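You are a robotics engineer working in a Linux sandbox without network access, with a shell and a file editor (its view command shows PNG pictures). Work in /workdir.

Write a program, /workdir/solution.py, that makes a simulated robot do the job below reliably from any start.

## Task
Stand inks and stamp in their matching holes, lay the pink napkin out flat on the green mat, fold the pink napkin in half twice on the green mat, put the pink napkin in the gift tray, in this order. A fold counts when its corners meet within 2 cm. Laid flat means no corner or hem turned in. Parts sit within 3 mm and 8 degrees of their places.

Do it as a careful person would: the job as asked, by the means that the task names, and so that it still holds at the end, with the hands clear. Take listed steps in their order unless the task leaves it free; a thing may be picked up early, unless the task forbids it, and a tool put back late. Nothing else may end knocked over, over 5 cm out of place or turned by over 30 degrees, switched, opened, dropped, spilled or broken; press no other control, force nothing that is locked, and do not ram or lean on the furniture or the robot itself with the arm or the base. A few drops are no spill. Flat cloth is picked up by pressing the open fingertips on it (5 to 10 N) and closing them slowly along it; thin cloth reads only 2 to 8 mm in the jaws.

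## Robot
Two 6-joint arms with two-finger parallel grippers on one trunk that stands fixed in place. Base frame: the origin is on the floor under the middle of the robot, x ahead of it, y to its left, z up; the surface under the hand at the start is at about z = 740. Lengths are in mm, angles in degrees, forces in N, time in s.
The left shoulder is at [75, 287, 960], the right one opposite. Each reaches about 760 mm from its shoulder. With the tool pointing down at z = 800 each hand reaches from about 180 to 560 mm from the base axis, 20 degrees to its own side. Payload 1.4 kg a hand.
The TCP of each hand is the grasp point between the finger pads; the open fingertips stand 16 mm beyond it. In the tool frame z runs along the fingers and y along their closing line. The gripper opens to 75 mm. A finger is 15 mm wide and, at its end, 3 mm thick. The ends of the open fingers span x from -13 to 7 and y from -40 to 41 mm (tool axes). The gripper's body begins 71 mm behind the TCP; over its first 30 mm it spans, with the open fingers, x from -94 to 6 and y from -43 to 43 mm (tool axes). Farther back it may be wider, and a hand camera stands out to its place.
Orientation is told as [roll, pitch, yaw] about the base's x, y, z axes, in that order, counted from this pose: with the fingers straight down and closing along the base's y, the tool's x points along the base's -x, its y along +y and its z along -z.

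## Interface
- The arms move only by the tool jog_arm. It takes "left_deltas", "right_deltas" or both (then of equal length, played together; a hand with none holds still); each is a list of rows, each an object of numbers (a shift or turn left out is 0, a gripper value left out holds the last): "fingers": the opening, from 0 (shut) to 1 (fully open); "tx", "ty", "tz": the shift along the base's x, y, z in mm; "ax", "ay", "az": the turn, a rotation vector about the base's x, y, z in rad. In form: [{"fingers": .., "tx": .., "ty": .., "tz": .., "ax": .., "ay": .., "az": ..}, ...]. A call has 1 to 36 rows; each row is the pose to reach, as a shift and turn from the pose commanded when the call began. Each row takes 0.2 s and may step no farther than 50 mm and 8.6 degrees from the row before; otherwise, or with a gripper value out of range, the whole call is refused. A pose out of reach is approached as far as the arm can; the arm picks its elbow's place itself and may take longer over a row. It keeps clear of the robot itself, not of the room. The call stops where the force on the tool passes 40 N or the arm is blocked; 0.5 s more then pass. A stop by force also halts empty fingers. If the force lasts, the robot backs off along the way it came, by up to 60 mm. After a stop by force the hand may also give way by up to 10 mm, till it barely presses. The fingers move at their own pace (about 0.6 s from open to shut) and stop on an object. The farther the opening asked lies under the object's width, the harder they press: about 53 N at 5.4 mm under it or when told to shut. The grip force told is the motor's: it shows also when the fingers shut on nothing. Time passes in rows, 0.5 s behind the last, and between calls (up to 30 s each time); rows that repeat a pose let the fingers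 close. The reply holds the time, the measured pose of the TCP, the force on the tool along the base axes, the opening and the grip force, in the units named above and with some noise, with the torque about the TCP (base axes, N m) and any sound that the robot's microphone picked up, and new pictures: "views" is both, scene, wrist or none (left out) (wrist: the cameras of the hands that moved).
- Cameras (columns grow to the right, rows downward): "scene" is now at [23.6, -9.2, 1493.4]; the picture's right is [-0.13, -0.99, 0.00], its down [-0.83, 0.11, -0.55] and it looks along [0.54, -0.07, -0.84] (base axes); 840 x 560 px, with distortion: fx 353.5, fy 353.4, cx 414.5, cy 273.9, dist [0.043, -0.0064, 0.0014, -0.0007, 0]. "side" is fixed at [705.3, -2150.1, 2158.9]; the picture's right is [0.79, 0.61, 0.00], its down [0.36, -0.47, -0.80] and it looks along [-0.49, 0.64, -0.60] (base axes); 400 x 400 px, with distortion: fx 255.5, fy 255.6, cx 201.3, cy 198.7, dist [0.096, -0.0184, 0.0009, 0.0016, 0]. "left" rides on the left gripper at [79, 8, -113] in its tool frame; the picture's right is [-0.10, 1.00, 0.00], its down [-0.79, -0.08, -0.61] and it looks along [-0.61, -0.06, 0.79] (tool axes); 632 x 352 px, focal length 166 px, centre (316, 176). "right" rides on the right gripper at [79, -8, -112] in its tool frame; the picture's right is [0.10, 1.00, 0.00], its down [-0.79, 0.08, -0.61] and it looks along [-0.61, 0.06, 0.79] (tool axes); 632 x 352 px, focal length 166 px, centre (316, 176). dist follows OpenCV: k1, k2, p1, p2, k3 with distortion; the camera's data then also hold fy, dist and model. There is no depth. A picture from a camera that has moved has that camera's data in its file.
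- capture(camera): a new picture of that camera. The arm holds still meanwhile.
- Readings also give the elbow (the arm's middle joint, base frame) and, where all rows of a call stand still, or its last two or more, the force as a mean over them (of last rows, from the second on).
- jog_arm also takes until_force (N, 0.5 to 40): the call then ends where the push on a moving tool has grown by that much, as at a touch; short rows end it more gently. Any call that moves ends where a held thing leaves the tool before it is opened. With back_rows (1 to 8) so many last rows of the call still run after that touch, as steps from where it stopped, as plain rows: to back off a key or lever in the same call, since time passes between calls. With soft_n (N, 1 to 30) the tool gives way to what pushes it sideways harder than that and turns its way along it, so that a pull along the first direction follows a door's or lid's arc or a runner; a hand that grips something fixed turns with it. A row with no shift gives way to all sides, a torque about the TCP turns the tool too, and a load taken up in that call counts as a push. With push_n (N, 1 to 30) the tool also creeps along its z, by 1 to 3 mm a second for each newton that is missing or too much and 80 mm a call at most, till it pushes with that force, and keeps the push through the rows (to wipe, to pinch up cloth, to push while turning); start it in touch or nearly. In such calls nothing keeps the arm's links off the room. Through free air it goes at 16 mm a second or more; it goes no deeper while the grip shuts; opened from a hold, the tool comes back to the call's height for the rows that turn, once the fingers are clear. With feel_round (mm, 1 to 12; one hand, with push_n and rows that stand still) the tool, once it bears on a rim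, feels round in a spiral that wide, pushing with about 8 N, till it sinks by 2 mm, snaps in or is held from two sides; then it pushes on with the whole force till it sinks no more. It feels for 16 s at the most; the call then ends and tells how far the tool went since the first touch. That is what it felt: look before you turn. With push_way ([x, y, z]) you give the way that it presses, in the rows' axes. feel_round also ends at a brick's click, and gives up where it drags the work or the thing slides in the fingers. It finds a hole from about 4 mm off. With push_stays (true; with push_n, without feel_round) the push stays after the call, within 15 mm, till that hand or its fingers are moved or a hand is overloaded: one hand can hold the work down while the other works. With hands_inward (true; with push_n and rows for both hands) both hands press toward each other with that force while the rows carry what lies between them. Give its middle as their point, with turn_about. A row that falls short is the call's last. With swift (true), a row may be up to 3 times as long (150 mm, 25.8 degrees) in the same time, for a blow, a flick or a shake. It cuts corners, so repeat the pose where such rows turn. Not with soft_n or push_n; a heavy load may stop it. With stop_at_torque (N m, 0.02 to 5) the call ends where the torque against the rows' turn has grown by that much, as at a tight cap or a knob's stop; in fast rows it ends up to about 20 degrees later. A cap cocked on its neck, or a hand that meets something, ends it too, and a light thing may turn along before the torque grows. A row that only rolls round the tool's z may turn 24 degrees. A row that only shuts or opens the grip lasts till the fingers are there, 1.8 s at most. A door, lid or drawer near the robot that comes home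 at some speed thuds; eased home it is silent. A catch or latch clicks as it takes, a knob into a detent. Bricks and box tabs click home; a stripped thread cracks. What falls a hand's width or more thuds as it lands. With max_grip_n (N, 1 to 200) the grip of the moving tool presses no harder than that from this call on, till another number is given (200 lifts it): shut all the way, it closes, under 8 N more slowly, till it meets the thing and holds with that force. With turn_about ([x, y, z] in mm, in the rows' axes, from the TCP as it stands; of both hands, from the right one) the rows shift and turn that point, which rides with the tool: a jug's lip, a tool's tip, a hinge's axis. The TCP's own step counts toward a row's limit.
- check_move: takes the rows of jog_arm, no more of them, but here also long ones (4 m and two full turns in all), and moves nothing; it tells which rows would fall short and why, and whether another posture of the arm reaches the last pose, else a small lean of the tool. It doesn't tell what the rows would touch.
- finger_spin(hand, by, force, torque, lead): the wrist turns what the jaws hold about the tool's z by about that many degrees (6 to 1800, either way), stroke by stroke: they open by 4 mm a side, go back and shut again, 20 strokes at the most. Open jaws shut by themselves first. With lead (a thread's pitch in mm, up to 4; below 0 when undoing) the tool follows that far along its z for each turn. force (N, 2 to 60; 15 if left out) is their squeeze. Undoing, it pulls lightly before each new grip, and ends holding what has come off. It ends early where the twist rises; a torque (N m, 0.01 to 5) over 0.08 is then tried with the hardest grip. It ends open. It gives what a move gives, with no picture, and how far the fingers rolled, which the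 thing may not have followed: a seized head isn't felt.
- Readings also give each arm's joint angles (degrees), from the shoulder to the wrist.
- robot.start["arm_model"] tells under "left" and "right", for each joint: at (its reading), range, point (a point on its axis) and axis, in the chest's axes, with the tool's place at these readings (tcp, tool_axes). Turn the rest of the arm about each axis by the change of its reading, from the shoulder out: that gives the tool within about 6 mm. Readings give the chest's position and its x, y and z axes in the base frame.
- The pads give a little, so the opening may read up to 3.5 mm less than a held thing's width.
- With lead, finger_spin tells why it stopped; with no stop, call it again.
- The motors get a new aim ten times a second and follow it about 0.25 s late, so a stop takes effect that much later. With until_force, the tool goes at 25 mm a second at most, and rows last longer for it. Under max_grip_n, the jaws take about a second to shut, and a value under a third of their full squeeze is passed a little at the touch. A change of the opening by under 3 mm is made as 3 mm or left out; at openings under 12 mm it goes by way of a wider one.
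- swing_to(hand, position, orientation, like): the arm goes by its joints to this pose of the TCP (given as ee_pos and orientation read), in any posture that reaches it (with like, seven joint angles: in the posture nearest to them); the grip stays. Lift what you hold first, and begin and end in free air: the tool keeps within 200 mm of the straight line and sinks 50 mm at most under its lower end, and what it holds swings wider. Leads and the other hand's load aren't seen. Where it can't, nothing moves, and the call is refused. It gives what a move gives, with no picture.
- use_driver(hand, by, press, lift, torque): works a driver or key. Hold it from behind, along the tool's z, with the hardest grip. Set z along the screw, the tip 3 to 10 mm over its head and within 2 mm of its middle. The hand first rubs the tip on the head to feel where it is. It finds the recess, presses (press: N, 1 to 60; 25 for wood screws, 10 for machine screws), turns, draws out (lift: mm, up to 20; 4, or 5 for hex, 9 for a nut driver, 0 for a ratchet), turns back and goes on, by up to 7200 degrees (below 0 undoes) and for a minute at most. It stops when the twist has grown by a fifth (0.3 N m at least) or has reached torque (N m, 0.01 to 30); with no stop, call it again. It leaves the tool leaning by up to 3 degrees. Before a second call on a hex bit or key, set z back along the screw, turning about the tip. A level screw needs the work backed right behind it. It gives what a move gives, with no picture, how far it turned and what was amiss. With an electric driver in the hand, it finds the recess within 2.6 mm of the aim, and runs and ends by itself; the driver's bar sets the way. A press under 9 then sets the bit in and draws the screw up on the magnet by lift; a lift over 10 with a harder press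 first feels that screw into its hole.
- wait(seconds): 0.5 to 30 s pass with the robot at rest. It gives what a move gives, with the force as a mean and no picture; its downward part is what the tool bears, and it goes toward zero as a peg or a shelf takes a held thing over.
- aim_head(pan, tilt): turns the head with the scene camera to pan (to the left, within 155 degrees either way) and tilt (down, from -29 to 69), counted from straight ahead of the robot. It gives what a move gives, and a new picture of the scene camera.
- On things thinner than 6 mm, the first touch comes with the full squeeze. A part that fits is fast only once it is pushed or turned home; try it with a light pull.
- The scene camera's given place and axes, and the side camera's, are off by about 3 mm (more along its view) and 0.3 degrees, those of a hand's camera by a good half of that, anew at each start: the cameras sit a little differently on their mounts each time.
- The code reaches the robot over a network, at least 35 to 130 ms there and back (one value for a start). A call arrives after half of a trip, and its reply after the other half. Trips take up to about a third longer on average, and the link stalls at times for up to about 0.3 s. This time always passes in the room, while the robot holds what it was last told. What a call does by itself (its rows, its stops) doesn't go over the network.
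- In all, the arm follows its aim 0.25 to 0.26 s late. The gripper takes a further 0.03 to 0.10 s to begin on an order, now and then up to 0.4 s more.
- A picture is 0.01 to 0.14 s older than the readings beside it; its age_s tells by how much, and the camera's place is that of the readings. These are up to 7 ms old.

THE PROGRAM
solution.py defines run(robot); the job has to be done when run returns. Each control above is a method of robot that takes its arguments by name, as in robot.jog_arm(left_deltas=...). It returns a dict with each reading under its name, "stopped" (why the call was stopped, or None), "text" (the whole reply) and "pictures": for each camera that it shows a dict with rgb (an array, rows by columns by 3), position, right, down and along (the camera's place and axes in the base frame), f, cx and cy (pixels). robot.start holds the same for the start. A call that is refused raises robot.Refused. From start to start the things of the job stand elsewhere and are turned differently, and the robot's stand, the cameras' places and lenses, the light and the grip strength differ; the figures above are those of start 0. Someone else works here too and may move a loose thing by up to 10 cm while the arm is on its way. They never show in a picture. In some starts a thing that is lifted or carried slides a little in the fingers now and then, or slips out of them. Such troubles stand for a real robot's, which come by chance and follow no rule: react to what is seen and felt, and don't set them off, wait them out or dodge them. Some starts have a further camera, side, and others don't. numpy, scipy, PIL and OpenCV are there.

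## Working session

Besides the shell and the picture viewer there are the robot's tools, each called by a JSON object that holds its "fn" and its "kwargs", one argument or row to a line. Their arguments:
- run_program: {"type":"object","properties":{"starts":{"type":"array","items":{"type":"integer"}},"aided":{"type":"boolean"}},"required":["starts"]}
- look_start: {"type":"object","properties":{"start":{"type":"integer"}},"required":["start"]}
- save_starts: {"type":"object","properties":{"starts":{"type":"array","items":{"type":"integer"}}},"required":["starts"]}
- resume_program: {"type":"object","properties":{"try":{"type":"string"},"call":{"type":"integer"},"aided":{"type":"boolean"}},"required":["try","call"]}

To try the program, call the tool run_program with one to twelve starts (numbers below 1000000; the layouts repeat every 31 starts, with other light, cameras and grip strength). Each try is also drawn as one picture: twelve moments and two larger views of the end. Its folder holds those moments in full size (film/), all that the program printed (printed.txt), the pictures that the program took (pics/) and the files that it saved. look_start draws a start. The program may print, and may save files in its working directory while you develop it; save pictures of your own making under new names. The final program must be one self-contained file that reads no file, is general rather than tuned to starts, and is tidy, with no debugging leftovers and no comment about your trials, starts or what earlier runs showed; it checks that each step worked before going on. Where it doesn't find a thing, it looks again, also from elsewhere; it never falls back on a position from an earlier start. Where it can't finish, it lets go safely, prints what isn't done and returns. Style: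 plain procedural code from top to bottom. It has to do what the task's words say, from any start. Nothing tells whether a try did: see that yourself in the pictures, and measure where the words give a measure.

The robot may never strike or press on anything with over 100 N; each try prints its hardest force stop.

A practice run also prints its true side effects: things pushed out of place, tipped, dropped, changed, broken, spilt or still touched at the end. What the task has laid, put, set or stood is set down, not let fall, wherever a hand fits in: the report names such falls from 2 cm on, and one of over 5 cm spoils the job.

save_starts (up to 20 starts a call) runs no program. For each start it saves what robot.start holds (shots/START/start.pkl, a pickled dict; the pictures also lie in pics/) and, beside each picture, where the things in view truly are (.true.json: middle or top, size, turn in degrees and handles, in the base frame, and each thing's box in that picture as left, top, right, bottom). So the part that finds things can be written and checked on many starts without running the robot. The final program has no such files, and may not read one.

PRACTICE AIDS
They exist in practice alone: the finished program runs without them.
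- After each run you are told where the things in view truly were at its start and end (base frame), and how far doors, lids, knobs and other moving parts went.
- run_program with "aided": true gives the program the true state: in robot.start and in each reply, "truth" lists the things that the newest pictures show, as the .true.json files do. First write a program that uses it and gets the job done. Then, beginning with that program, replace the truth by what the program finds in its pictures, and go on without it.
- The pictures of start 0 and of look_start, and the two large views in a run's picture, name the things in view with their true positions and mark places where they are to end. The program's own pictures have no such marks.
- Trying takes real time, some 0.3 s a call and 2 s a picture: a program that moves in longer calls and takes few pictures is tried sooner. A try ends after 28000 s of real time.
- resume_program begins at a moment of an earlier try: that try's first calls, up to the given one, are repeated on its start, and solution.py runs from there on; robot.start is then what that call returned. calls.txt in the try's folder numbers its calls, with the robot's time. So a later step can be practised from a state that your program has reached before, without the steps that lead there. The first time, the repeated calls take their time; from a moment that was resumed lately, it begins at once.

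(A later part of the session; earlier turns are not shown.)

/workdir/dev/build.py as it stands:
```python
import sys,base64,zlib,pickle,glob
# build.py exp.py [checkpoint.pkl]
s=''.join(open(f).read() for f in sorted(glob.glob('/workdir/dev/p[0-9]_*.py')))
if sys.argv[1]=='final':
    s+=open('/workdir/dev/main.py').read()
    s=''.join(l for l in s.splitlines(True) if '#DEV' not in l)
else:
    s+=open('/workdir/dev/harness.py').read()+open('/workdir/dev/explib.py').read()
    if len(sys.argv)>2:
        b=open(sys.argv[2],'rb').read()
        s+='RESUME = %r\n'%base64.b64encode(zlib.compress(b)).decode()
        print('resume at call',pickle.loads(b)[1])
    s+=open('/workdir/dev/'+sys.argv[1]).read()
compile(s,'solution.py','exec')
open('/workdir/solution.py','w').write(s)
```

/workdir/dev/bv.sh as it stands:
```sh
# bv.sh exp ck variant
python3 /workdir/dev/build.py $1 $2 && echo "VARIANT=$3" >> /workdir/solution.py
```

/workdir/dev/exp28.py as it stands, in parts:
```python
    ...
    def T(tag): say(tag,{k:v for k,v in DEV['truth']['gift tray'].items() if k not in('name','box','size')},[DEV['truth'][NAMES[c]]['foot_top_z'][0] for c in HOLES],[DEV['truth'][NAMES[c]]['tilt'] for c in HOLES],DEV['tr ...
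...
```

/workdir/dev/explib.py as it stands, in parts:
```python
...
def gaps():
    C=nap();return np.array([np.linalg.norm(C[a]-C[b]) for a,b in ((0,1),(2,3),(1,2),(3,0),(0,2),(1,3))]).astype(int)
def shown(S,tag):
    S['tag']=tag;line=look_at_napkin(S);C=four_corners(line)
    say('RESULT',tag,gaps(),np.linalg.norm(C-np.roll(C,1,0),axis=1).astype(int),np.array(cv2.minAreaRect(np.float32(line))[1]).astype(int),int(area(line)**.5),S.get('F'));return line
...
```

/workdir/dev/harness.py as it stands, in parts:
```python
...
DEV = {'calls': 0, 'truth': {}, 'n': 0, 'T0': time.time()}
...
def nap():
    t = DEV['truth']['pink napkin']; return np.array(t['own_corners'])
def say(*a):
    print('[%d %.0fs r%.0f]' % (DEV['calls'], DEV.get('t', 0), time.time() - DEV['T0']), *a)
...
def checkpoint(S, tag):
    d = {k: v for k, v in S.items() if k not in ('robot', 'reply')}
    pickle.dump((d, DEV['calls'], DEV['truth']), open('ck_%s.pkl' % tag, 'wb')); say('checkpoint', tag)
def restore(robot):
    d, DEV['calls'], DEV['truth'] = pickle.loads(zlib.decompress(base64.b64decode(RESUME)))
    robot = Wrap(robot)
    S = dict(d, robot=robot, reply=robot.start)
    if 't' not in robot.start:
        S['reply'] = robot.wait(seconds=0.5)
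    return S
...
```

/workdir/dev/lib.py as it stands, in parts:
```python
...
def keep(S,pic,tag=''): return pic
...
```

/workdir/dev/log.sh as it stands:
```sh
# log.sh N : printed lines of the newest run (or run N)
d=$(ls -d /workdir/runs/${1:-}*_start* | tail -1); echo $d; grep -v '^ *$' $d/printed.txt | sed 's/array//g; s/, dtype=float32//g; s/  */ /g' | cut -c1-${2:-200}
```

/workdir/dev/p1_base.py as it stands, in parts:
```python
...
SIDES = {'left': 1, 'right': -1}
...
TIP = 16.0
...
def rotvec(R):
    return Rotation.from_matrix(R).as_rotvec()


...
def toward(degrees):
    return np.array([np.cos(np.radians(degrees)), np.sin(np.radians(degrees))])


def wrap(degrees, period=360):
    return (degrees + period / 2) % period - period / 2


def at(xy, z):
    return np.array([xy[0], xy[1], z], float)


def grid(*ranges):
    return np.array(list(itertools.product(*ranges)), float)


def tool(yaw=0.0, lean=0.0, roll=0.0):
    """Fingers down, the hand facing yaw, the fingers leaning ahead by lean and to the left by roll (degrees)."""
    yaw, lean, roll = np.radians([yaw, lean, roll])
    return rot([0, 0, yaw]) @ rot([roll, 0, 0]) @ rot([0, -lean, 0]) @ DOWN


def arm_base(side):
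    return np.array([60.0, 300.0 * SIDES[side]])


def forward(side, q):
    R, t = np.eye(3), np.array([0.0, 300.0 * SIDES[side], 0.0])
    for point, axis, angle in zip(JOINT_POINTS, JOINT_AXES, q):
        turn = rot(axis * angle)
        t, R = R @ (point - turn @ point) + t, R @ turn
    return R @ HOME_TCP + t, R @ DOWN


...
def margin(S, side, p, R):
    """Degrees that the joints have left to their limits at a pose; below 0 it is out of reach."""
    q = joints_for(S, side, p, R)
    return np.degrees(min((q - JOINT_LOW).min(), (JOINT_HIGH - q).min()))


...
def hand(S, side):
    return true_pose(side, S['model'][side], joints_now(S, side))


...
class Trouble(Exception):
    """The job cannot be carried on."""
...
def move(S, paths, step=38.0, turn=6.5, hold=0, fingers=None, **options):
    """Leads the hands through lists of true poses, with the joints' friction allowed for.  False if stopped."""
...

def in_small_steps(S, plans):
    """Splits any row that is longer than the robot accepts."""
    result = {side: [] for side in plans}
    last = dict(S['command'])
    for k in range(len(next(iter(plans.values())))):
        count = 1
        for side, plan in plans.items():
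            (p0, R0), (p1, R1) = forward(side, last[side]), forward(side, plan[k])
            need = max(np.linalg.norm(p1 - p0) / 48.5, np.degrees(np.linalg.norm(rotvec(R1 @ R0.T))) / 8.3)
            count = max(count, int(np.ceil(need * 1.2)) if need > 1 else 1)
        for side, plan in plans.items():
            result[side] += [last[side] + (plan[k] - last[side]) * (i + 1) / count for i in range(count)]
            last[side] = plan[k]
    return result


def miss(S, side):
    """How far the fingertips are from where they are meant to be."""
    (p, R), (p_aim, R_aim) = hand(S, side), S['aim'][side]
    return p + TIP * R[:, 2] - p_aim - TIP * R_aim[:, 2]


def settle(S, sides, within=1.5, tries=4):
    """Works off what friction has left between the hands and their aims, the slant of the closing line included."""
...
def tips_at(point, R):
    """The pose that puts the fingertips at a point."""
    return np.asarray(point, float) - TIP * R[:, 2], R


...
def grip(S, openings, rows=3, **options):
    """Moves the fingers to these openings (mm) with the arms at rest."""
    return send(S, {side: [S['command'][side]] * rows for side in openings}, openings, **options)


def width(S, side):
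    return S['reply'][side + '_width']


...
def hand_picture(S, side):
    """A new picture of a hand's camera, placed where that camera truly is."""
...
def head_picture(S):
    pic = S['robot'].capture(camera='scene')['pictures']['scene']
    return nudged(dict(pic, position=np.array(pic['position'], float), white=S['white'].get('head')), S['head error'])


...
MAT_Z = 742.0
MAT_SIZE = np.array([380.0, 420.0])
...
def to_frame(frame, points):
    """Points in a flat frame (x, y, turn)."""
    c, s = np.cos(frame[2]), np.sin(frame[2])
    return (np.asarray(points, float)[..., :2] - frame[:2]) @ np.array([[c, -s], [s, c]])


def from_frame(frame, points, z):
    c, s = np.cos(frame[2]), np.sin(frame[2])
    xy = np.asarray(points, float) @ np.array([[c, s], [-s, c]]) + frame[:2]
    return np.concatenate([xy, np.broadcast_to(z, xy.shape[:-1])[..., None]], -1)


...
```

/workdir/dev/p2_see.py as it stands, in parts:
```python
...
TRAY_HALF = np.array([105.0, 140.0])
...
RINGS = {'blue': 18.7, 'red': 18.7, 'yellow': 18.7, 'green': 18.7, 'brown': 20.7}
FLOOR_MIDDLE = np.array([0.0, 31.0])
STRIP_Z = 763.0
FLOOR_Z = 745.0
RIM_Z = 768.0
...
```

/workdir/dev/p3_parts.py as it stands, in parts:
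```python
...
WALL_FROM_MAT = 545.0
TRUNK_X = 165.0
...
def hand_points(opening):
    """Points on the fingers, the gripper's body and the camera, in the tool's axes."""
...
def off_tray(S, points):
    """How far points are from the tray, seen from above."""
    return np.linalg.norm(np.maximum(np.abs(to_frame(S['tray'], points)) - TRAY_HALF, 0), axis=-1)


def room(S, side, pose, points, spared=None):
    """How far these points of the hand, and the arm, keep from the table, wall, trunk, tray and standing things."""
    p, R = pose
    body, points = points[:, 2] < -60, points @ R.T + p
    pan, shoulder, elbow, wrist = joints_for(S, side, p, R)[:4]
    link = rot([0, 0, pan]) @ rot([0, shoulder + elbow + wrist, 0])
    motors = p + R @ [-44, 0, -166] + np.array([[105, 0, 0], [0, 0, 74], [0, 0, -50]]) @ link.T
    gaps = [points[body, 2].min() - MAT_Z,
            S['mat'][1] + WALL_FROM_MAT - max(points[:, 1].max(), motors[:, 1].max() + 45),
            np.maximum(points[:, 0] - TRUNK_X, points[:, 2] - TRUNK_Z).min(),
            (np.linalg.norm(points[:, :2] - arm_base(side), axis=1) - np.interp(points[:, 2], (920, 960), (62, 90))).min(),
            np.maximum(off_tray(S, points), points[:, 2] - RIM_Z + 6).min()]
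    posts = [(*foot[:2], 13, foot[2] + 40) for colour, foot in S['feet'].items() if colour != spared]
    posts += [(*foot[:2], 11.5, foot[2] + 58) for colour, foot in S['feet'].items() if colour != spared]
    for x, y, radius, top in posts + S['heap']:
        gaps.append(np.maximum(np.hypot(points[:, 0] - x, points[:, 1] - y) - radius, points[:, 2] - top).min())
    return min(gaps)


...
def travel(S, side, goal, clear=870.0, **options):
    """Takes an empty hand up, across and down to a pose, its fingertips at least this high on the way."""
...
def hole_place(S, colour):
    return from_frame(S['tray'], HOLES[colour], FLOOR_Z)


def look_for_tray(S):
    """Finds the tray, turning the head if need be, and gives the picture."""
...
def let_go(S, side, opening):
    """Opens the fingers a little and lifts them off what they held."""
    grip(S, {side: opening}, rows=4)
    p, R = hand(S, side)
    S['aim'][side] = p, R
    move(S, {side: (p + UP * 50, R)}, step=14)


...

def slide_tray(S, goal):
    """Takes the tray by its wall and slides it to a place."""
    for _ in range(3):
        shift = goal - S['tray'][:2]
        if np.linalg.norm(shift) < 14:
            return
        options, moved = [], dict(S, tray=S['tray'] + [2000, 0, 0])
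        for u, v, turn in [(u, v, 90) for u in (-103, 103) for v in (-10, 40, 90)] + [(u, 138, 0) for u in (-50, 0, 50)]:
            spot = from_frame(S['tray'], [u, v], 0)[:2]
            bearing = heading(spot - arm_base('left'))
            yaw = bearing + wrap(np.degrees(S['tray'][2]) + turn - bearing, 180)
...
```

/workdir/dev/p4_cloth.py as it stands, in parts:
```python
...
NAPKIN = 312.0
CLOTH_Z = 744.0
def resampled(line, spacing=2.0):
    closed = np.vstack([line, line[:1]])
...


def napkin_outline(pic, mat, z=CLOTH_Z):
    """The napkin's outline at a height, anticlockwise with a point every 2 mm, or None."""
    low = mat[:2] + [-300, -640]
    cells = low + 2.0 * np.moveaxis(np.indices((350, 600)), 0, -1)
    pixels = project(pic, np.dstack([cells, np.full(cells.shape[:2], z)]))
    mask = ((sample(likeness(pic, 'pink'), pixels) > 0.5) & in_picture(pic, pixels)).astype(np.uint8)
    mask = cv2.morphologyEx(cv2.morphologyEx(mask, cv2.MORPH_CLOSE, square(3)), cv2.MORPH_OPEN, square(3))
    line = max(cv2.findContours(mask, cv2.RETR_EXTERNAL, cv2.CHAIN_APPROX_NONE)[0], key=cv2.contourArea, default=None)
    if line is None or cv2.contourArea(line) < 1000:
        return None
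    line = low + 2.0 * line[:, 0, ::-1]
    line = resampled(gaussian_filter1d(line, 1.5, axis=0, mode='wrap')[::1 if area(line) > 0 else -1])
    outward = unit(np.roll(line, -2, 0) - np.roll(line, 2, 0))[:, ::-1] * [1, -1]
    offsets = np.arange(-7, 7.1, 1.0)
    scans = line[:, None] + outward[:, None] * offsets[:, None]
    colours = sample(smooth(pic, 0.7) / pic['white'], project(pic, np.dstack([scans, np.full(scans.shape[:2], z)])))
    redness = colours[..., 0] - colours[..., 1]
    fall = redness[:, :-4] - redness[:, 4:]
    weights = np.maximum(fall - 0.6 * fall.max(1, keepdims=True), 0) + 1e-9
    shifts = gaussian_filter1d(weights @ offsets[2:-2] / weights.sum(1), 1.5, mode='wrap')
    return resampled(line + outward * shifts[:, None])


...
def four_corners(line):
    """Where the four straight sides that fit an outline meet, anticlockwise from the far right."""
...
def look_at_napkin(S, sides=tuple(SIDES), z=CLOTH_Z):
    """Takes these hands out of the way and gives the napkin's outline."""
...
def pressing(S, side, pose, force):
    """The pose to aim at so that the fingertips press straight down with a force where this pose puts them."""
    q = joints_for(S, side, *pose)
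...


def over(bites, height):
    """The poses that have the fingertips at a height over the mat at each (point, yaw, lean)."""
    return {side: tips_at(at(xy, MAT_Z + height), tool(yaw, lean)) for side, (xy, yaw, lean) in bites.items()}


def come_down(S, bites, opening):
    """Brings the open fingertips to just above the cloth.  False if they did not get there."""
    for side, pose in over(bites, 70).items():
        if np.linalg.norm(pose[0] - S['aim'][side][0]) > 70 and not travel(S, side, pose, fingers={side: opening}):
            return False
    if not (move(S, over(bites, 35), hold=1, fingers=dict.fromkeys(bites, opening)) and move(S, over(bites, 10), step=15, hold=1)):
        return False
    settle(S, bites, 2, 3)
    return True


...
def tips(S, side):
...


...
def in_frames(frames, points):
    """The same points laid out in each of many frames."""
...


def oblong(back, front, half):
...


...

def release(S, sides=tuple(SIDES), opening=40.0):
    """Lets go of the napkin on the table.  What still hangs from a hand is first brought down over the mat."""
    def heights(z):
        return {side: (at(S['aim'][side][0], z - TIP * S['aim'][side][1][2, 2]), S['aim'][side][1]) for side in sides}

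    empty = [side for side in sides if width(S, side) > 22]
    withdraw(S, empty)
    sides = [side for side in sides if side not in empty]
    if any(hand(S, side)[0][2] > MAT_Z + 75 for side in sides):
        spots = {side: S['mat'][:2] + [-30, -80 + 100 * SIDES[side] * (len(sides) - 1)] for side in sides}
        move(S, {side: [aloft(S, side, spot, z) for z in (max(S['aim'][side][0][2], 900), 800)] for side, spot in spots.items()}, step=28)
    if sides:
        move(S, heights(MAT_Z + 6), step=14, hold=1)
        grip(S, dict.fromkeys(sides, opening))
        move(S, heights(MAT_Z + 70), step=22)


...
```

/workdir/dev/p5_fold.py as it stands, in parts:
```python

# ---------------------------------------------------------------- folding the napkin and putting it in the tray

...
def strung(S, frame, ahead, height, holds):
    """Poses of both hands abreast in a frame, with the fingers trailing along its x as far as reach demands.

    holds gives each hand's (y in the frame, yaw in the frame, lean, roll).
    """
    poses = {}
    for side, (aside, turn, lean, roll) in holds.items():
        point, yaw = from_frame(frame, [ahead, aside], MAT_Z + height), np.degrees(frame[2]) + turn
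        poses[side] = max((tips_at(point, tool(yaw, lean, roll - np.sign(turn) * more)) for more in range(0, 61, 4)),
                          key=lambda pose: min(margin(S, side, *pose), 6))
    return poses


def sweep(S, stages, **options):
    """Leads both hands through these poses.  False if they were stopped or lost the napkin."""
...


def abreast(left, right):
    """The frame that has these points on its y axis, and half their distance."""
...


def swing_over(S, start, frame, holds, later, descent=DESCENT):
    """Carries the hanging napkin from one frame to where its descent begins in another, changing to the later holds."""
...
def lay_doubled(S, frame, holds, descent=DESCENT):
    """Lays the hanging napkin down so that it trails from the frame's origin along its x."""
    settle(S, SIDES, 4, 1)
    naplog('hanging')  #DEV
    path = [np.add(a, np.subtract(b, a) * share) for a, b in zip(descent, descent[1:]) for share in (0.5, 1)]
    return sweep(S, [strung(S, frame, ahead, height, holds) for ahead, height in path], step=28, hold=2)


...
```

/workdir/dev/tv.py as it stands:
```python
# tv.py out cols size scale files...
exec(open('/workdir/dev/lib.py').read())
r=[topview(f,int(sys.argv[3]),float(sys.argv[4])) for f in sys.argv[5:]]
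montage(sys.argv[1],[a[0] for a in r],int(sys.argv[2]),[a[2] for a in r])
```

```bash
cd /workdir; cp -r dev /tmp/dev_bak_042; python3 - <<'E'
import re
def sub(f,a,b,n=1):
    s=open(f).read();assert s.count(a)>=1,(f,a);open(f,'w').write(s.replace(a,b))
# robust row splitting
s=open('dev/p1_base.py').read()
i=s.index('def in_small_steps');j=s.index('def miss(')
s=s[:i]+'''def in_small_steps(S, plans):
    """Splits any row that is longer than the robot accepts."""
    def too_long(side, rows):
        poses = [forward(side, q) for q in rows]
        return any(np.linalg.norm(p1 - p0) > 48.5 or np.degrees(np.linalg.norm(rotvec(R1 @ R0.T))) > 8.3
                   for (p0, R0), (p1, R1) in zip(poses, poses[1:]))

    result = {side: [S['command'][side]] for side in plans}
    for k in range(len(next(iter(plans.values())))):
        count = 2
        while any(too_long(side, np.linspace(result[side][-1], plan[k], count)) for side, plan in plans.items()):
            count += 1
        for side, plan in plans.items():
            result[side] += list(np.linspace(result[side][-1], plan[k], count)[1:])
    return {side: rows[1:] for side, rows in result.items()}


'''+s[j:]
open('dev/p1_base.py','w').write(s)
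sub('dev/p2_see.py',"FLOOR_MIDDLE = np.array([0.0, 31.0])\n","FLOOR_MIDDLE = np.array([0.0, 31.0])\nFLOOR_HALF = np.array([101.0, 105.0])\n")
sub('dev/p3_parts.py','''def room(S, side''','''def within_floor(S, points):
    """How far points are inside the walls round the tray's free floor, seen from above."""
    return (FLOOR_HALF - np.abs(to_frame(S['tray'], points) - FLOOR_MIDDLE)).min(-1)


def room(S, side''')
sub('dev/p3_parts.py',"np.maximum(off_tray(S, points), points[:, 2] - RIM_Z + 6).min()]","np.max([off_tray(S, points), within_floor(S, points), points[:, 2] - RIM_Z + 6], 0).min()]")
s=open('dev/p3_parts.py').read();s=s[:s.index('\n\ndef slide_tray')]
open('dev/p3_parts.py','w').write(s)
sub('dev/p4_cloth.py','''    redness = colours[..., 0] - colours[..., 1]
    fall = redness[:, :-4] - redness[:, 4:]''','''    pinkness = colours @ [1, -2, 1]
    fall = pinkness[:, :-4] - pinkness[:, 4:]''')
sub('dev/p4_cloth.py','''at each (point, yaw, lean)."""
    return {side: tips_at(at(xy, MAT_Z + height), tool(yaw, lean)) for side, (xy, yaw, lean) in bites.items()}''','''at each (point, yaw, lean[, roll])."""
    return {side: tips_at(at(xy, MAT_Z + height), tool(*angles)) for side, (xy, *angles) in bites.items()}''')
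sub('dev/p5_fold.py','''    holds gives each hand's (y in the frame, yaw in the frame, lean, roll).
    """
    poses = {}
    for side, (aside, turn, lean, roll) in holds.items():
        point, yaw = from_frame(frame, [ahead, aside], MAT_Z + height), np.degrees(frame[2]) + turn
        poses[side] = max((tips_at(point, tool(yaw, lean, roll - np.sign(turn) * more)) for more in range(0, 61, 4)),
                          key=lambda pose: min(margin(S, side, *pose), 6))
    return poses''','''    holds gives each hand's (y in the frame, yaw in the frame, lean, least trail).
    """
    poses = {}
    for side, (aside, turn, lean, trail) in holds.items():
        point, yaw = from_frame(frame, [ahead, aside], MAT_Z + height), np.degrees(frame[2]) + turn
        best = -np.inf
        for roll in np.arange(trail, 65, 4):
            pose = tips_at(point, tool(yaw, lean, -np.sign(turn) * roll))
            if (spare := margin(S, side, *pose)) > best:
                best, poses[side] = spare, pose
            if spare > 6:
                break
    return poses''')
sub('dev/p5_fold.py','folding the napkin and putting it in the tray','folding the napkin')
E
cat > dev/p6_tray.py <<'E'


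# ---------------------------------------------------------------- moving the tray, and putting the napkin in it

# Where the tray can be held: (u, v) on a wall and the wall's way in degrees.
WALL_GRIPS = ([(u, v, way) for u in (-103, 103) for v in (-45, -15, 20, 60, 105) for way in (-90, 90)]
              + [(u, 138, way) for u in (-60, 0, 60) for way in (0, 180)])
WALL_OPENING = 20.0
# With the holes to the right of, before, to the left of and behind the napkin's place: the cost and the descent.
OVER_RIM = ((250, 190), (130, 140), (30, 34), (0, 15))
OVER_PARTS = ((270, 225), (150, 170), (30, 34), (0, 15))
QUARTERS = ((4, OVER_RIM), (6, OVER_RIM), (0, OVER_RIM), (12, OVER_PARTS))
PACKET_HALF = 61.0


def with_tray(S, frame):
    """The scene as it would be with the tray in another frame."""
    scene = dict(S, tray=frame)
    scene['feet'] = {colour: hole_place(scene, colour) for colour in S['placed']}
    return scene


def on_wall(frame, hold, height):
    """The left hand's pose with its fingertips astride the tray's wall, at a height over the rim."""
    u, v, way, lean = hold
    return tips_at(from_frame(frame, [u, v], RIM_Z + height), tool(np.degrees(frame[2]) + way, lean))


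def way_between(start, goal, count):
    return np.linspace(start, np.r_[goal[:2], start[2] + wrap(goal[2] - start[2], 2 * np.pi)], count)


def strain(S, side, pose, points):
    """The cost of a pose that is near the joints' limits or near other things."""
    spare = margin(S, side, *pose)
    if spare < 2:
        return np.inf
    gap = room(S, side, pose, points)
    return 0.6 * max(10 - spare, 0) + max(9 - gap, 0) + 20 * max(2 - gap, 0)


def wall_grip(S, goal, packet=None):
    """The best (cost, hold) for carrying the tray to a frame, with the fingers clear of a packet that lies in it."""
    points = hand_points(WALL_OPENING)
    points, best = points[points[:, 2] < -20], (np.inf, None)
    scenes = [with_tray(S, frame) for frame in way_between(S['tray'], goal, 3)]
    for u, v, way in WALL_GRIPS:
        bias = np.hypot(u, v + 30) / 6 - 17 + abs(v + 30) / 15
        if packet is not None:
            bias += 3 * max(22 - np.linalg.norm(packet - from_frame(S['tray'], [u, v], 0)[:2], axis=1).min(), 0)
        for lean in sorted(range(-15, 42, 4), key=lambda lean: abs(lean - 5)):
            cost = bias + abs(lean - 5) / 5
            for scene in scenes:
                if cost < best[0]:
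                    cost += max(strain(scene, 'left', on_wall(scene['tray'], (u, v, way, lean), z), points) for z in (-16, 40))
            best = min(best, (cost, (u, v, way, lean)), key=lambda entry: entry[0])
    return best


def carry_tray(S, goal, packet=None):
    """Lifts the tray a little by its wall and sets it down in another frame."""
    cost, hold = wall_grip(S, goal, packet)
    say('carry tray', S['tray'] * [1, 1, 57.3], goal * [1, 1, 57.3], cost, hold)  #DEV
    frames = way_between(S['tray'], goal, 6)
    if cost > 150 or not travel(S, 'left', on_wall(frames[0], hold, 15), hold=1, fingers={'left': WALL_OPENING}):
        return
    settle(S, ['left'], 2, 3)
    move(S, {'left': on_wall(frames[0], hold, -15)}, step=10, hold=1)
    settle(S, ['left'], 2.5, 2)
    if miss(S, 'left')[2] < 6:
        grip(S, {'left': [13, 7, 0, 0]}, rows=4)
        say('wall', width(S, 'left'), miss(S, 'left'))  #DEV
        if (0.9 < width(S, 'left') < 9 and move(S, {'left': on_wall(frames[0], hold, 3)}, step=6, hold=1)
                and move(S, {'left': [on_wall(frame, hold, 3) for frame in frames[1:]]}, step=12, turn=3, hold=2)):
            settle(S, ['left'], 3, 2)
        p, R = S['aim']['left']
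        move(S, {'left': (at(p, on_wall(goal, hold, -17)[0][2]), R)}, step=6, hold=2)
    let_go(S, 'left', WALL_OPENING)


def move_tray(S, goal, within=12.0, loaded=False):
    """Brings the tray to a frame and checks that it got there.  loaded: the folded napkin lies in it."""
    for count in range(5):
        pic = look_for_tray(S)
        off = S['tray'] - goal
        say('tray off', off[:2], wrap(np.degrees(off[2])))  #DEV
        if np.linalg.norm(off[:2]) < within and abs(wrap(np.degrees(off[2]))) < within / 2:
            return True
        if count < 4:
            packet = napkin_outline(pic, S['mat'], FLOOR_Z + 10) if loaded else None
            steps = [frame for frame in way_between(S['tray'], goal, 4)[:0:-1] if wall_grip(S, frame, packet)[0] < 90]
            carry_tray(S, steps[0] if steps else goal, packet)
    return False


def tray_faults(S, frames):
    """By how many mm the tray, in each of these frames, would come too near the wall, the trunk or the table's edge."""
    rim = in_frames(frames, oblong(-TRAY_HALF[0], *TRAY_HALF))
    return np.maximum(rim[..., 1].max(1) - S['mat'][1] - WALL_FROM_MAT + 25, 0) + np.maximum(
        max(TRUNK_X + 30, S['mat'][0] - 255) - rim[..., 0].min(1), 0)


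def make_room(S):
    """Moves the tray to the left where it covers so much of the mat that the napkin does not fit beside it."""
    def lack(frames):
        rim = in_frames(frames, resampled(oblong(-TRAY_HALF[0], *TRAY_HALF), 10)) - S['mat'][:2]
        return NAPKIN + 34 - MAT_SIZE[1] / 2 - np.where(np.abs(rim[..., 0]) < 190, rim[..., 1], 999).min(1)

    if lack(S['tray'][None])[0] > 8:
        changes = grid([-20, 0, 20], np.arange(10, 330, 10), np.radians(np.arange(-40, 41, 10)))
        frames = S['tray'] + changes
        costs = 2 * np.maximum(lack(frames) + 30, 0) + 5 * tray_faults(S, frames) + np.abs(changes) @ [0.1, 0.1, 12]
        move_tray(S, min(frames[np.argsort(costs)[:12]], key=lambda frame: wall_grip(S, frame)[0] // 20), 20)


def lay_frame(tray, quarter):
    """The frame in which the packet is laid on the tray's floor, along one of the tray's four ways."""
    turn = tray[2] + quarter * np.pi / 2
    return np.r_[from_frame(tray, FLOOR_MIDDLE, 0)[:2] - 62 * toward(np.degrees(turn)), wrap(turn, 2 * np.pi)]


def facing(S, stages, trail, opening):
    """The cost and the holds of two hands that face each other on the packet's fold, at each (frame, ahead, height)."""
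    total, holds, points = 0.0, {}, hand_points(opening)
    for side, sign in SIDES.items():
        best = (np.inf, None)
        for lean in range(27, 43, 5):
            hold, cost = (sign * PACKET_HALF, -90 * sign, lean, trail), (lean - 27) / 3
            for frame, ahead, height in stages:
                if cost < best[0]:
                    cost += strain(S, side, strung(S, frame, ahead, height, {side: hold})[side], points)
            best = min(best, (cost, hold), key=lambda entry: entry[0])
        total, holds[side] = total + best[0], best[1]
    return total, holds


def into_tray(S, quarter):
    """The cost and the holds for laying the packet into the tray where it stands."""
    return facing(S, [(lay_frame(S['tray'], quarter), *stage) for stage in QUARTERS[quarter][1][::-1]], S['F']['trail'], 26)


def fold_edge(line):
    """The frame that has its origin in the middle of the packet's near edge and its x across the packet."""
    return abreast(*four_corners(line)[2:])[0]


def tray_stand(S, line):
    """The tray's frame, beside the packet, and the way of laying that suit both arms best."""
    now = S['tray']
    frames = grid(np.arange(310, 520, 15), np.arange(-40, 400, 15), now[2] + np.radians(np.arange(-100, 101, 10)))
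    frames = np.vstack([now, np.c_[in_frames(frames, [-FLOOR_MIDDLE])[:, 0], frames[:, 2]]])
    quarters = np.round((-15 - np.degrees(frames[:, 2])) / 90).astype(int) % 4
    lays = np.array([lay_frame(frame, quarter) for frame, quarter in zip(frames, quarters)])
    changes = frames - now
    costs = (np.array([cost for cost, _ in QUARTERS])[quarters] + np.abs(np.degrees(lays[:, 2]) + 10) / 4
             + np.hypot(changes[:, 0], changes[:, 1]) / 30 + 6 * np.abs(changes[:, 2]) + 8 * changes.any(1))
    costs[1:] += 3 * tray_faults(S, frames[1:])
    for side, sign in SIDES.items():
        for ahead, limit in ((0, 510), (250, 590)):
            point = in_frames(lays, [(ahead, sign * PACKET_HALF)])[:, 0]
            far = np.linalg.norm(point - arm_base(side), axis=1)
            costs += np.maximum(far - limit, 0) ** 2 / 300 + np.maximum(290 - far, 0) / 2 + np.maximum(270 - point[:, 0], 0) / 2
    options = []
    for k in np.argsort(costs):
        gap = min(off_tray({'tray': frame}, line[::5]).min() for frame in way_between(now, frames[k], 6)[1:])
        if gap > 22 and len(options) < 40:
            scene = with_tray(S, frames[k])
            cost = costs[k] + max(40 - gap, 0) / 3
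            if cost < min(options, default=(np.inf,))[0]:
                cost += into_tray(scene, quarters[k])[0] + facing(scene, [(fold_edge(line), 10, 0)], 10, 40)[0]
            if cost < min(options, default=(np.inf,))[0] and k:
                cost += wall_grip(S, frames[k])[0]
            options.append((cost, k))
        if options and costs[k] > min(options)[0] or len(options) == 40:
            break
    cost, k = min(options, default=(np.inf, 0))
    say('stand', cost, costs[k], len(options), frames[k] * [1, 1, 57.3], quarters[k], lays[k] * [1, 1, 57.3])  #DEV
    if cost == np.inf:
        raise Trouble('there is no place where both hands reach the tray')
    return frames[k], quarters[k]


def take_packet(S, edge, holds):
    """Grips the packet's fold: one finger of each hand rests on it while the other pushes the edge up against it."""
    def bites(ahead):
        return {side: (from_frame(edge, [ahead, aside], 0)[:2], np.degrees(edge[2]) + turn, lean, -np.sign(turn) * trail)
                for side, (aside, turn, lean, trail) in holds.items()}

    def pressed(share):
        return {side: pressing(S, side, pose, 4) for side, pose in over(bites(inside - opening / 2 * (1 - share)), 3.4 * (1 - share)).items()}

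    inside, opening = S['F']['inside'], S['F']['inside'] + 10.0
    if not come_down(S, bites(inside - opening / 2), opening, 18):
        return False
    a = nap()  #DEV
    move(S, {side: [pose, pressed(0)[side]] for side, pose in over(bites(inside - opening / 2), 3.4).items()}, step=10, hold=2)
    stages = [pressed(share) for share in np.linspace(0, 1, 7)[1:]]
    if not move(S, {side: [poses[side] for poses in stages] for side in SIDES}, hold=2,
                fingers=dict.fromkeys(SIDES, np.linspace(opening, 0, 7)[1:])):
        grip(S, dict.fromkeys(SIDES, 0))
    say('took', [width(S, side) for side in SIDES], [to_frame(edge, tips(S, side)) for side in SIDES], (nap() - a)[:, :2].T)  #DEV
    return sweep(S, [strung(S, edge, inside, height, holds) for height in (6, 25)], step=12, hold=1)


def put_in_tray(S, line):
    """Brings the tray beside the folded napkin and lays the napkin into it.  False if the hands lost it."""
    look_for_tray(S)
    frame, quarter = tray_stand(S, line)
    move_tray(S, frame, 16)
    checkpoint(S, 'staged')  #DEV
    edge = fold_edge(look_at_napkin(S, z=CLOTH_Z + 6))
    (effort, holds), (cost, later) = facing(S, [(edge, 10, 0)], 10, 40), into_tray(S, quarter)
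    say('in tray', edge, effort, holds, cost, later)  #DEV
    if effort + cost > 150:
        return False
    frame, descent = lay_frame(S['tray'], quarter), QUARTERS[quarter][1]
    S['last'] = frame  #DEV
    return (take_packet(S, edge, holds) and sweep(S, [strung(S, edge, 90, height, holds) for height in (120, 225)], step=24)
            and swing_over(S, np.r_[from_frame(edge, [90, 0], 0)[:2], edge[2]], frame, holds, later, [(descent[0][0], 225)])
            and lay_doubled(S, frame, later, descent))
E
python3 - <<'E'
def sub(f,a,b):
    s=open(f).read();assert s.count(a)>=1,(f,a);open(f,'w').write(s.replace(a,b))
f='/workdir/dev/p4_cloth.py'
sub(f,'def come_down(S, bites, opening):','def come_down(S, bites, opening, height=10.0):')
sub(f,"move(S, over(bites, 10), step=15, hold=1)):","move(S, over(bites, height), step=15, hold=1)):")
sub(f,'''def release(S, sides=tuple(SIDES), opening=40.0):''','''def release(S, sides=tuple(SIDES), opening=40.0, height=6.0):''')
sub(f,"move(S, heights(MAT_Z + 6), step=14, hold=1)","move(S, heights(MAT_Z + height), step=14, hold=1)")
f='/workdir/dev/p5_fold.py'
sub(f,"for a, b in zip(descent, descent[1:]) for share in (0.5, 1)]","for a, b in zip(descent, descent[1:]) for share in (0, 0.5, 1)]")
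E
cat > dev/exp29.py <<'E'
def run(robot):
    S=restore(robot);S['F']=dict(dict(trail=10,inside=30),**VARIANT)
    try:
        line=look_at_napkin(S,z=CLOTH_Z+6);say(gaps())
        ok=put_in_tray(S,line);say('laid',ok,gaps(),to_frame(S['last'],nap()).astype(int).tolist());keep(S,head_picture(S),'laid')
        release(S,opening=26,height=10);line=shown(S,'tray');say(to_frame(S['last'],nap()).astype(int).tolist(),to_frame(S['last'],four_corners(line)).astype(int).tolist(),within_floor(S,line).min());checkpoint(S,'in')
        move_tray(S,S['tray home'],loaded=True);shown(S,'home')
    except Exception: print(traceback.format_exc())
    print(' \n'*1100)
E
sh dev/bv.sh exp29.py runs/041_start2/ck_twice.pkl '{}'; mkdir -p /tmp/x; time python3 dev/mock.py runs/041_start2/ck_twice.pkl runs/041_start2/p448_head_fold2.pkl | grep -v '^ *$' | cut -c1-250 | head -40
```

```text
resume at call 448
[449 0s r0] fold2 open 0.25 top 763.0 [[475, -162, 743], [460, -168, 744], [469, -166, 743], [458, -170, 743]] 
[449 0s r0] [16 11  9 18  7  3]
[450 0s r0] stand 19.70787597428448 17.257757835980026 11 [392.3 185.1 166.4] 2 [324.7 169.6 -13.6]
[451 0s r1] tray off [-16.2  35.6] 50.0
[451 0s r1] carry tray [376.1 220.7 216.4] [392.3 185.1 166.4] 1.347750414519009 (-103, -45, 90, 5)
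[459 12s r1] wall 1.5 [-6.   1.  -8.5]
[468 29s r1] tray off [-16.2  35.6] 50.0
[468 29s r1] carry tray [376.1 220.7 216.4] [392.3 185.1 166.4] 1.347750414519009 (-103, -45, 90, 5)
[476 41s r1] wall 1.5 [-6.   1.  -8.5]
[485 58s r2] tray off [-16.2  35.6] 50.0
[485 58s r2] carry tray [376.1 220.7 216.4] [392.3 185.1 166.4] 1.347750414519009 (-103, -45, 90, 5)
[493 70s r2] wall 1.5 [-6.   1.  -8.5]
[502 88s r2] tray off [-16.2  35.6] 50.0
[502 88s r2] carry tray [376.1 220.7 216.4] [392.3 185.1 166.4] 1.347750414519009 (-103, -45, 90, 5)
[510 99s r2] wall 1.5 [-6.   1.  -8.5]
[519 117s r3] tray off [-16.2  35.6] 50.0
[519 117s r3] checkpoint staged
[520 117s r3] fold2 open 0.25 top 763.0 [[475, -162, 743], [460, -168, 744], [469, -166, 743], [458, -170, 743]] 
[520 117s r3] in tray [ 313.  -112.6    0.2] 0.0 {'left': (61.0, -90, 27, 10), 'right': (-61.0, 90, 27, 10)} inf {'left': (61.0, -90, 27, 10), 'right': None}
Traceback (most recent call last):
  File "solution.py", line 2018, in run
    ok=put_in_tray(S,line);say('laid',ok,gaps(),to_frame(S['last'],nap()).astype(int).tolist());keep(S,head_picture(S),'laid')
                                                ~~~~~~~~^^^^^^^^^^^^^^^^^
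  File "solution.py", line 373, in to_frame
    c, s = np.cos(frame[2]), np.sin(frame[2])
                  ~~~~~^^^
IndexError: tuple index out of range
real	0m3.801s
user	0m3.204s
sys	0m0.191s
```

{"fn": "resume_program", "kwargs": {
  "try": "041_start2",
  "call": 448,
  "aided": true
}}

```text
start 2: the program ran to its end; ended at 854 s after 60 calls; force stops 1, the hardest at 40 N; side effects: none; picture: runs/043_start2/film.png
truly, at the start (base frame, mm): gift tray middle [388.0, 220.0, 754.0], turned -149.0 degrees; blue ink bottle middle [219.0, -226.0, 769.0], turned 35.0 degrees; red ink bottle middle [311.0, -356.0, 769.0], turned 108.0 degrees; yellow ink bottle middle [404.0, -383.0, 769.0], turned -34.0 degrees; green ink bottle middle [259.0, -396.0, 769.0], turned 0.0 degrees; snowflake stamp middle [424.0, -454.0, 767.0], turned 18.0 degrees; pink napkin middle [561.0, -326.0, 756.0], its own corners [[530.0, -233.0, 744.0], [513.0, -313.0, 741.0], [552.0, -492.0, 741.0], [644.0, -270.0, 741.0]], 32% lying open; green mat top [425.0, -100.0, 742.0], turned -90.0 degrees; gift tray top [405.0, 194.0, 746.0], turned -149.0 degrees
truly, at the end (base frame, mm): gift tray middle [387.0, 218.0, 754.0], turned -148.0 degrees; blue ink bottle middle [398.0, 350.0, 773.0], turned -178.0 degrees; red ink bottle middle [365.0, 330.0, 773.0], turned -112.0 degrees; yellow ink bottle middle [332.0, 309.0, 773.0], turned 111.0 degrees; green ink bottle middle [299.0, 288.0, 773.0], turned 150.0 degrees; snowflake stamp middle [265.0, 266.0, 771.0], turned 179.0 degrees; pink napkin middle [404.0, 191.0, 749.0], its own corners [[507.0, 164.0, 749.0], [505.0, 194.0, 747.0], [509.0, 162.0, 748.0], [504.0, 162.0, 747.0]], 27% lying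 open; green mat top [425.0, -100.0, 742.0], turned -90.0 degrees; gift tray top [403.0, 192.0, 746.0], turned -148.0 degrees; green album page middle [347.0, -615.0, 755.0], turned -87.0 degrees
ll 2.4 [-0.8  0.8 -1.2]
[507 853s r263] tray off [-1.  -1.4] 0.7161972439135127
[508 853s r264] home open 0.27 top 761.0 [[507, 164, 749], [505, 194, 747], [509, 162, 748], [504, 162, 747]] 
[508 853s r264] RESULT home [30  5 32  4  3 32] [160 170 157 154] [163 170] 159 {'trail': 10, 'inside': 30}
```

```bash
cd /workdir; sh dev/log.sh 043 260; python3 dev/tv.py /tmp/a.png 3 400 0.9 runs/043_start2/p*.pkl; ls runs/043_start2
```

```text
/workdir/runs/043_start2
[449 752s r4] fold2 open 0.25 top 763.0 [[475, -162, 743], [460, -168, 744], [469, -166, 743], [458, -170, 743]] 
[449 752s r4] [16 11 9 18 7 3]
[450 752s r6] stand 19.890105734149973 17.26761235926358 13 [392.3 185.1 166.4] 2 [324.7 169.6 -13.6]
[451 752s r8] tray off [-16.2 36.3] 50.0
[451 752s r8] carry tray [376.1 221.4 216.4] [392.3 185.1 166.4] 1.347750414519009 (-103, -45, 90, 5)
[459 766s r25] wall 2.6 [-3.1 -0.1 -4.8]
[468 783s r62] tray off [-6. 1.9] 0.5676055121729178
[468 783s r62] checkpoint staged
[469 783s r64] fold2 open 0.25 top 763.0 [[475, -162, 743], [460, -168, 744], [469, -166, 743], [458, -170, 743]] 
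[469 783s r64] in tray [ 313. -112.6 0.2] 0.0 {'left': (61.0, -90, 27, 10), 'right': (-61.0, 90, 27, 10)} 0.26151761758471037 {'left': (61.0, -90, 27, 10), 'right': (-61.0, 90, 27, 10)}
stopped: stopped in row 4 (left hand): the force on the tool passed its limit at 40 N (the readings are from after the stop); the commanded pose is now the measured one
[478 802s r103] took [5.5, 2.2] [([18.6, 58.9]), ([ 21. , -57.2])] [[ -5. 3. 1. 4.]
 [-11. -3. -5. -3.]]
[482 811s r156] hanging open 0.07 top 979.0 [[553, 28, 839], [572, 45, 825], [553, 22, 834], [548, 34, 835]] 
[483 816s r187] laid True [31 5 31 4 1 32] [[134, -83], [149, -56], [134, -84], [130, -82]]
[489 824s r218] tray open 0.26 top 762.0 [[432, 60, 749], [452, 83, 747], [431, 58, 748], [427, 61, 747]] 
[489 824s r218] RESULT tray [30 5 32 5 2 33] [163 170 154 157] [171 164] 160 {'trail': 10, 'inside': 30}
[489 824s r218] [[135, -82], [149, -55], [134, -84], [130, -82]] [[150, -81], [136, 88], [-17, 73], [-12, -83]] 15.265626174021264
[489 824s r218] checkpoint in
[490 824s r220] tray off [ -0.2 -35.1] -44.95225351707242
[490 824s r220] carry tray [386.3 187. 167. ] [386.5 222.1 211.9] 1.347750414519009 (-103, -45, 90, 5)
[498 838s r239] wall 2.4 [-0.8 0.8 -1.2]
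[507 853s r263] tray off [-1. -1.4] 0.7161972439135127
[508 853s r264] home open 0.27 top 761.0 [[507, 164, 749], [505, 194, 747], [509, 162, 748], [504, 162, 747]] 
[508 853s r264] RESULT home [30 5 32 4 3 32] [160 170 157 154] [163 170] 159 {'trail': 10, 'inside': 30}
calls.txt
ck_in.pkl
ck_staged.pkl
film
film.png
p449_head_fold2.pkl
p469_head_fold2.pkl
p484_head_laid.pkl
p489_head_tray.pkl
p508_head_home.pkl
pics
printed.txt
solution.py
```

View /tmp/a.png

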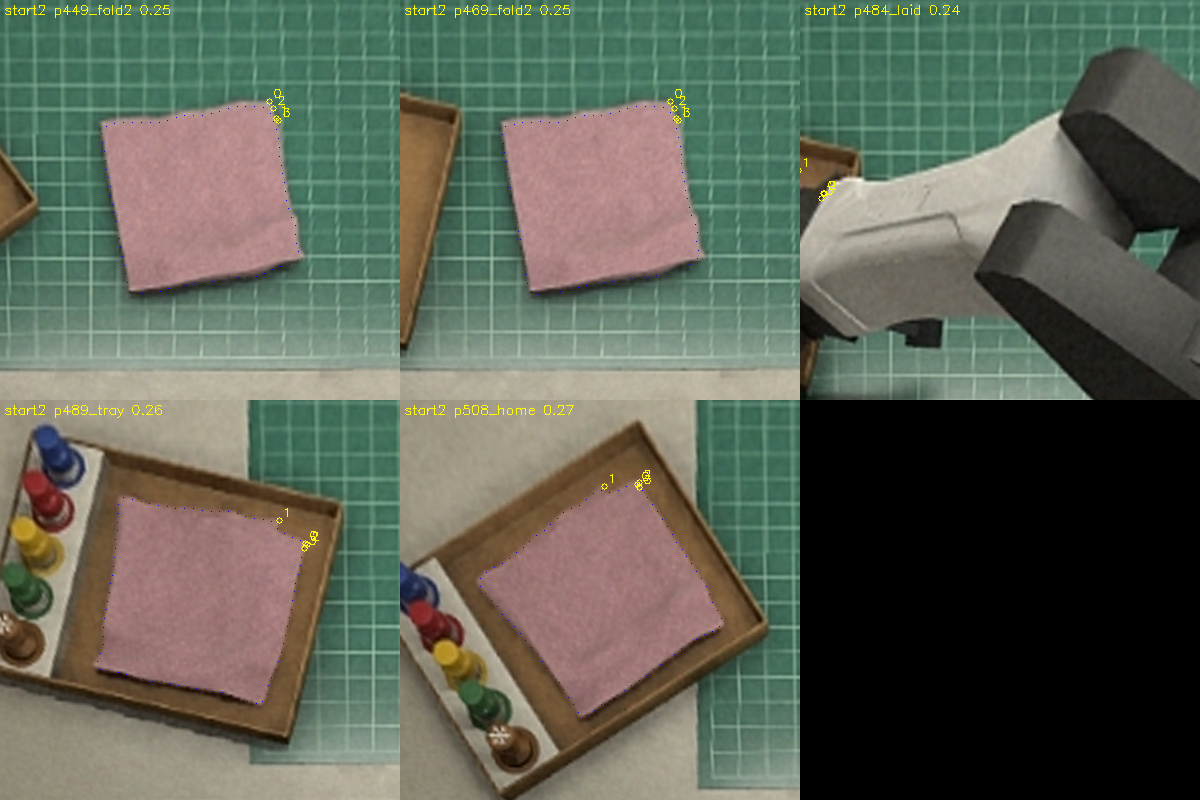

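```bash
cd /workdir; sed -n '469,484p' runs/043_start2/calls.txt | cut -c1-330; ls runs/043_start2/film; grep -l GRAB runs/0*/printed.txt | xargs grep GRAB | cut -c1-220 | tail -20
```

```text
469 783.8 s capture
470 787.5 s jog_arm
471 792.6 s jog_arm
472 793.8 s jog_arm
473 795.0 s jog_arm
474 796.0 s jog_arm
475 797.0 s jog_arm
476 797.9 s jog_arm
477 799.3 s jog_arm
478 801.5 s jog_arm
479 803.3 s jog_arm
480 805.9 s jog_arm
481 810.1 s jog_arm
482 811.1 s jog_arm
483 815.7 s jog_arm
484 815.8 s capture
00_752s.png
01_752s.png
02_752s.png
03_752s.png
04_753s.png
05_783s.png
06_816s.png
07_824s.png
08_824s.png
09_853s.png
10_853s.png
11_854s.png
runs/035_start2/printed.txt:[440 712s r20] GRAB (22, 8, 10, 4, 1) f 10.2 w 4.6 tips 11.2 shift [-3.  -1.  -9.  -7.9]
runs/035_start2/printed.txt:[456 735s r69] GRAB (30, 8, 10, 4, 1) f 15.9 w 6.2 tips 18.6 shift [ 0.1  0.  -0.9 -1. ]
runs/035_start2/printed.txt:[472 764s r132] GRAB (22, 8, 10, 4, 0) f 14.9 w 2.2 tips 7.0 shift [-2.  -1.  -3.8 -2.8]
runs/035_start2/printed.txt:[488 786s r173] GRAB (16, 8, 15, 2, 1) f 20.2 w 0.0 tips 3.1 shift [0. 0. 0. 0.]
runs/036_start2/printed.txt:[405 654s r11] GRAB (30, 8, 10, 4, 1) f 9.9 w 7.7 tips 8.0 shift [0. 0. 0. 5.]
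runs/036_start2/printed.txt:[421 677s r51] GRAB (40, 8, 10, 4, 1) f 10.3 w 8.6 tips 24.6 shift [ 0.   0.  -1.1 23. ]
runs/036_start2/printed.txt:[437 704s r114] GRAB (24, 8, 10, 4, 1) f 8.4 w 1.5 tips 11.7 shift [ 0.   0.  -8.9 11.2]
runs/036_start2/printed.txt:[452 726s r169] GRAB (34, 8, 10, 4, 1) f 10.5 w 1.5 tips 22.7 shift [ 0.   0.   3.8 19.6]
```

View /workdir/runs/043_start2/film.png

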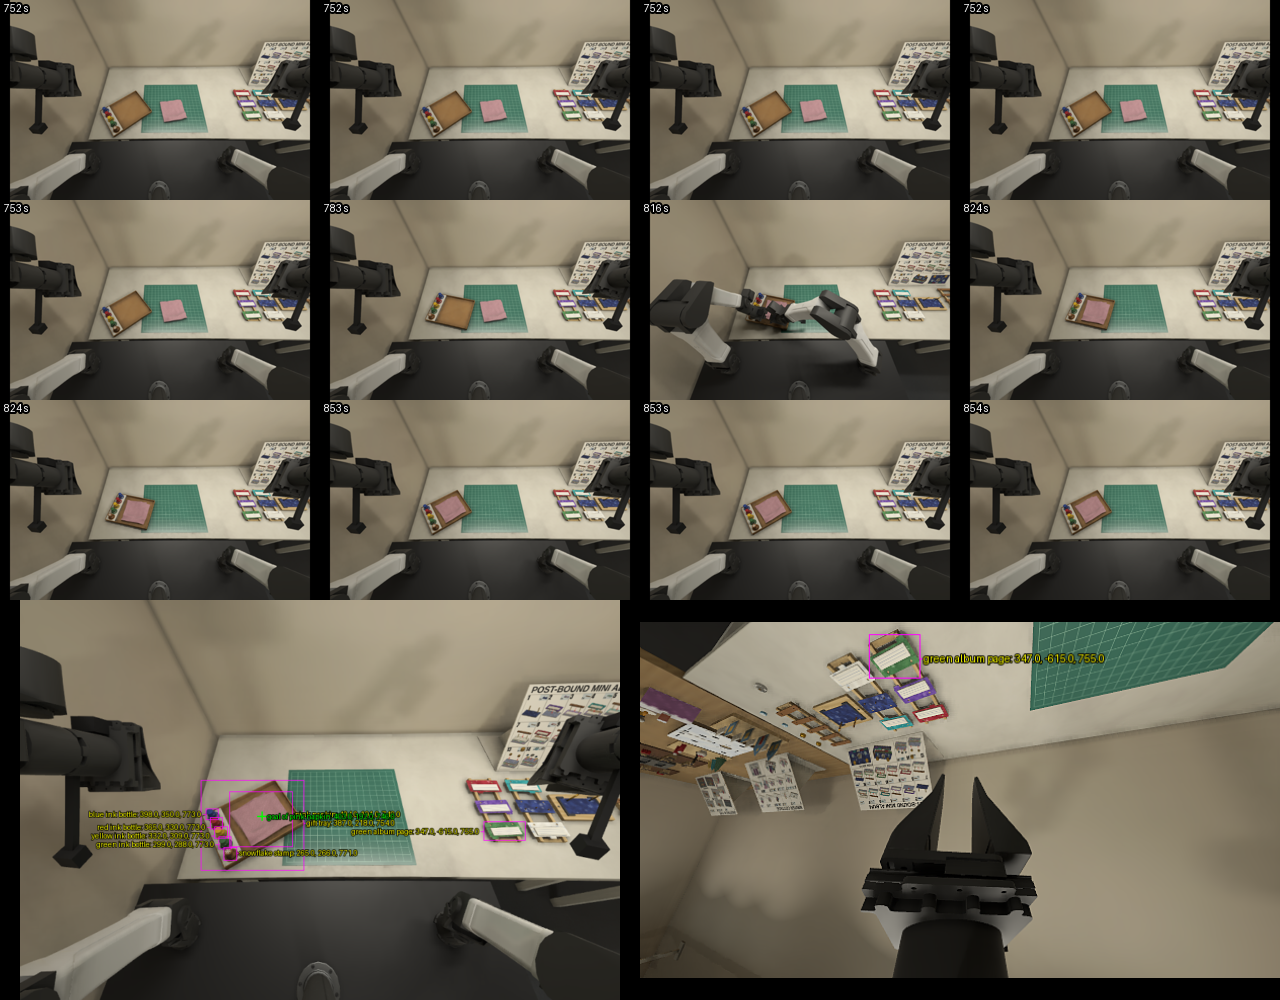

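```bash
cd /workdir; cat > dev/exp30.py <<'E'
def grab(S,edge,side,hold,inside=30,out=10,roll=10,force=4,follow=1,rows=6,dz=0):
    aside,turn,lean,_=hold;opening=inside+out;up=opening/2*np.sin(np.radians(roll));half=opening/2*np.cos(np.radians(roll))
    bite=lambda a:{side:(from_frame(edge,[a,aside],0)[:2],np.degrees(edge[2])+turn,lean,-np.sign(turn)*roll)}
    pr=lambda s:pressing(S,side,over(bite(half-out+follow*half*s),dz+up*(1-s))[side],force)
    come_down(S,bite(half-out),opening,up+15);a=nap()
    move(S,{side:[over(bite(half-out),dz+up)[side],pr(0)]},step=10,hold=2);f=S['reply'][side+'_force'];p0=to_frame(edge,tips(S,side))
    if not move(S,{side:[pr(s) for s in np.linspace(0,1,rows+1)[1:]]},hold=2,fingers={side:np.linspace(opening,0,rows+1)[1:]}): grip(S,{side:0})
    p,R=hand(S,side);p1=to_frame(edge,tips(S,side))
    say(side,'f',f,S['reply'][side+'_force'],'w',width(S,side),'tips',p0,p1,(p+TIP*R[:,2]-MAT_Z)[2].round(1),'shift',(to_frame(edge,nap())-to_frame(edge,a)).T.round().tolist())
    return p1[0]
def cycle(S,V):
    line=look_at_napkin(S,z=CLOTH_Z+6);edge=fold_edge(line);say('==',V);say('before',to_frame(edge,nap()).T.round().tolist(),gaps().max())
    holds=facing(S,[(edge,10,0)],10,40)[1]
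    if 'half' in V: holds={s:(SIDES[s]*V['half'],h[1],V.get('lean',h[2]),h[3]) for s,h in holds.items()}
    x=np.mean([grab(S,edge,side,holds[side],**V[side[0]]) for side in V.get('order',('right','left'))])
    for side in SIDES: keep(S,hand_picture(S,side),'grabbed')
    sweep(S,[strung(S,edge,a,h,holds) for a,h in ((x,6),(x,25),(90,120),(220,190))],step=24,hold=3)
    say('hang',to_frame(edge,nap()).T.round().tolist(),932-nap()[:,2],[width(S,s) for s in SIDES])
    holds={s:h[:3]+(V.get('trail',10),) for s,h in holds.items()}
    lay_doubled(S,np.r_[from_frame(edge,[15,0],0)[:2],edge[2]],holds,((220,187),(130,137),(30,31),(0,12)))
    release(S,opening=26);S['tag']='after';line=look_at_napkin(S,z=CLOTH_Z+6);say('AFTER',to_frame(fold_edge(line),nap()).T.round().tolist(),gaps().max())
def run(robot):
    S=restore(robot);S['F']=dict(trail=10)
    try:
        for V in VARIANT: cycle(S,V)
    except Exception: print(traceback.format_exc())
    print(' \n'*1100)
E
sh dev/bv.sh exp30.py runs/043_start2/ck_staged.pkl '[dict(r=dict(inside=36,force=4),l=dict(inside=30,force=0))]*2'
```

```text
resume at call 468
```

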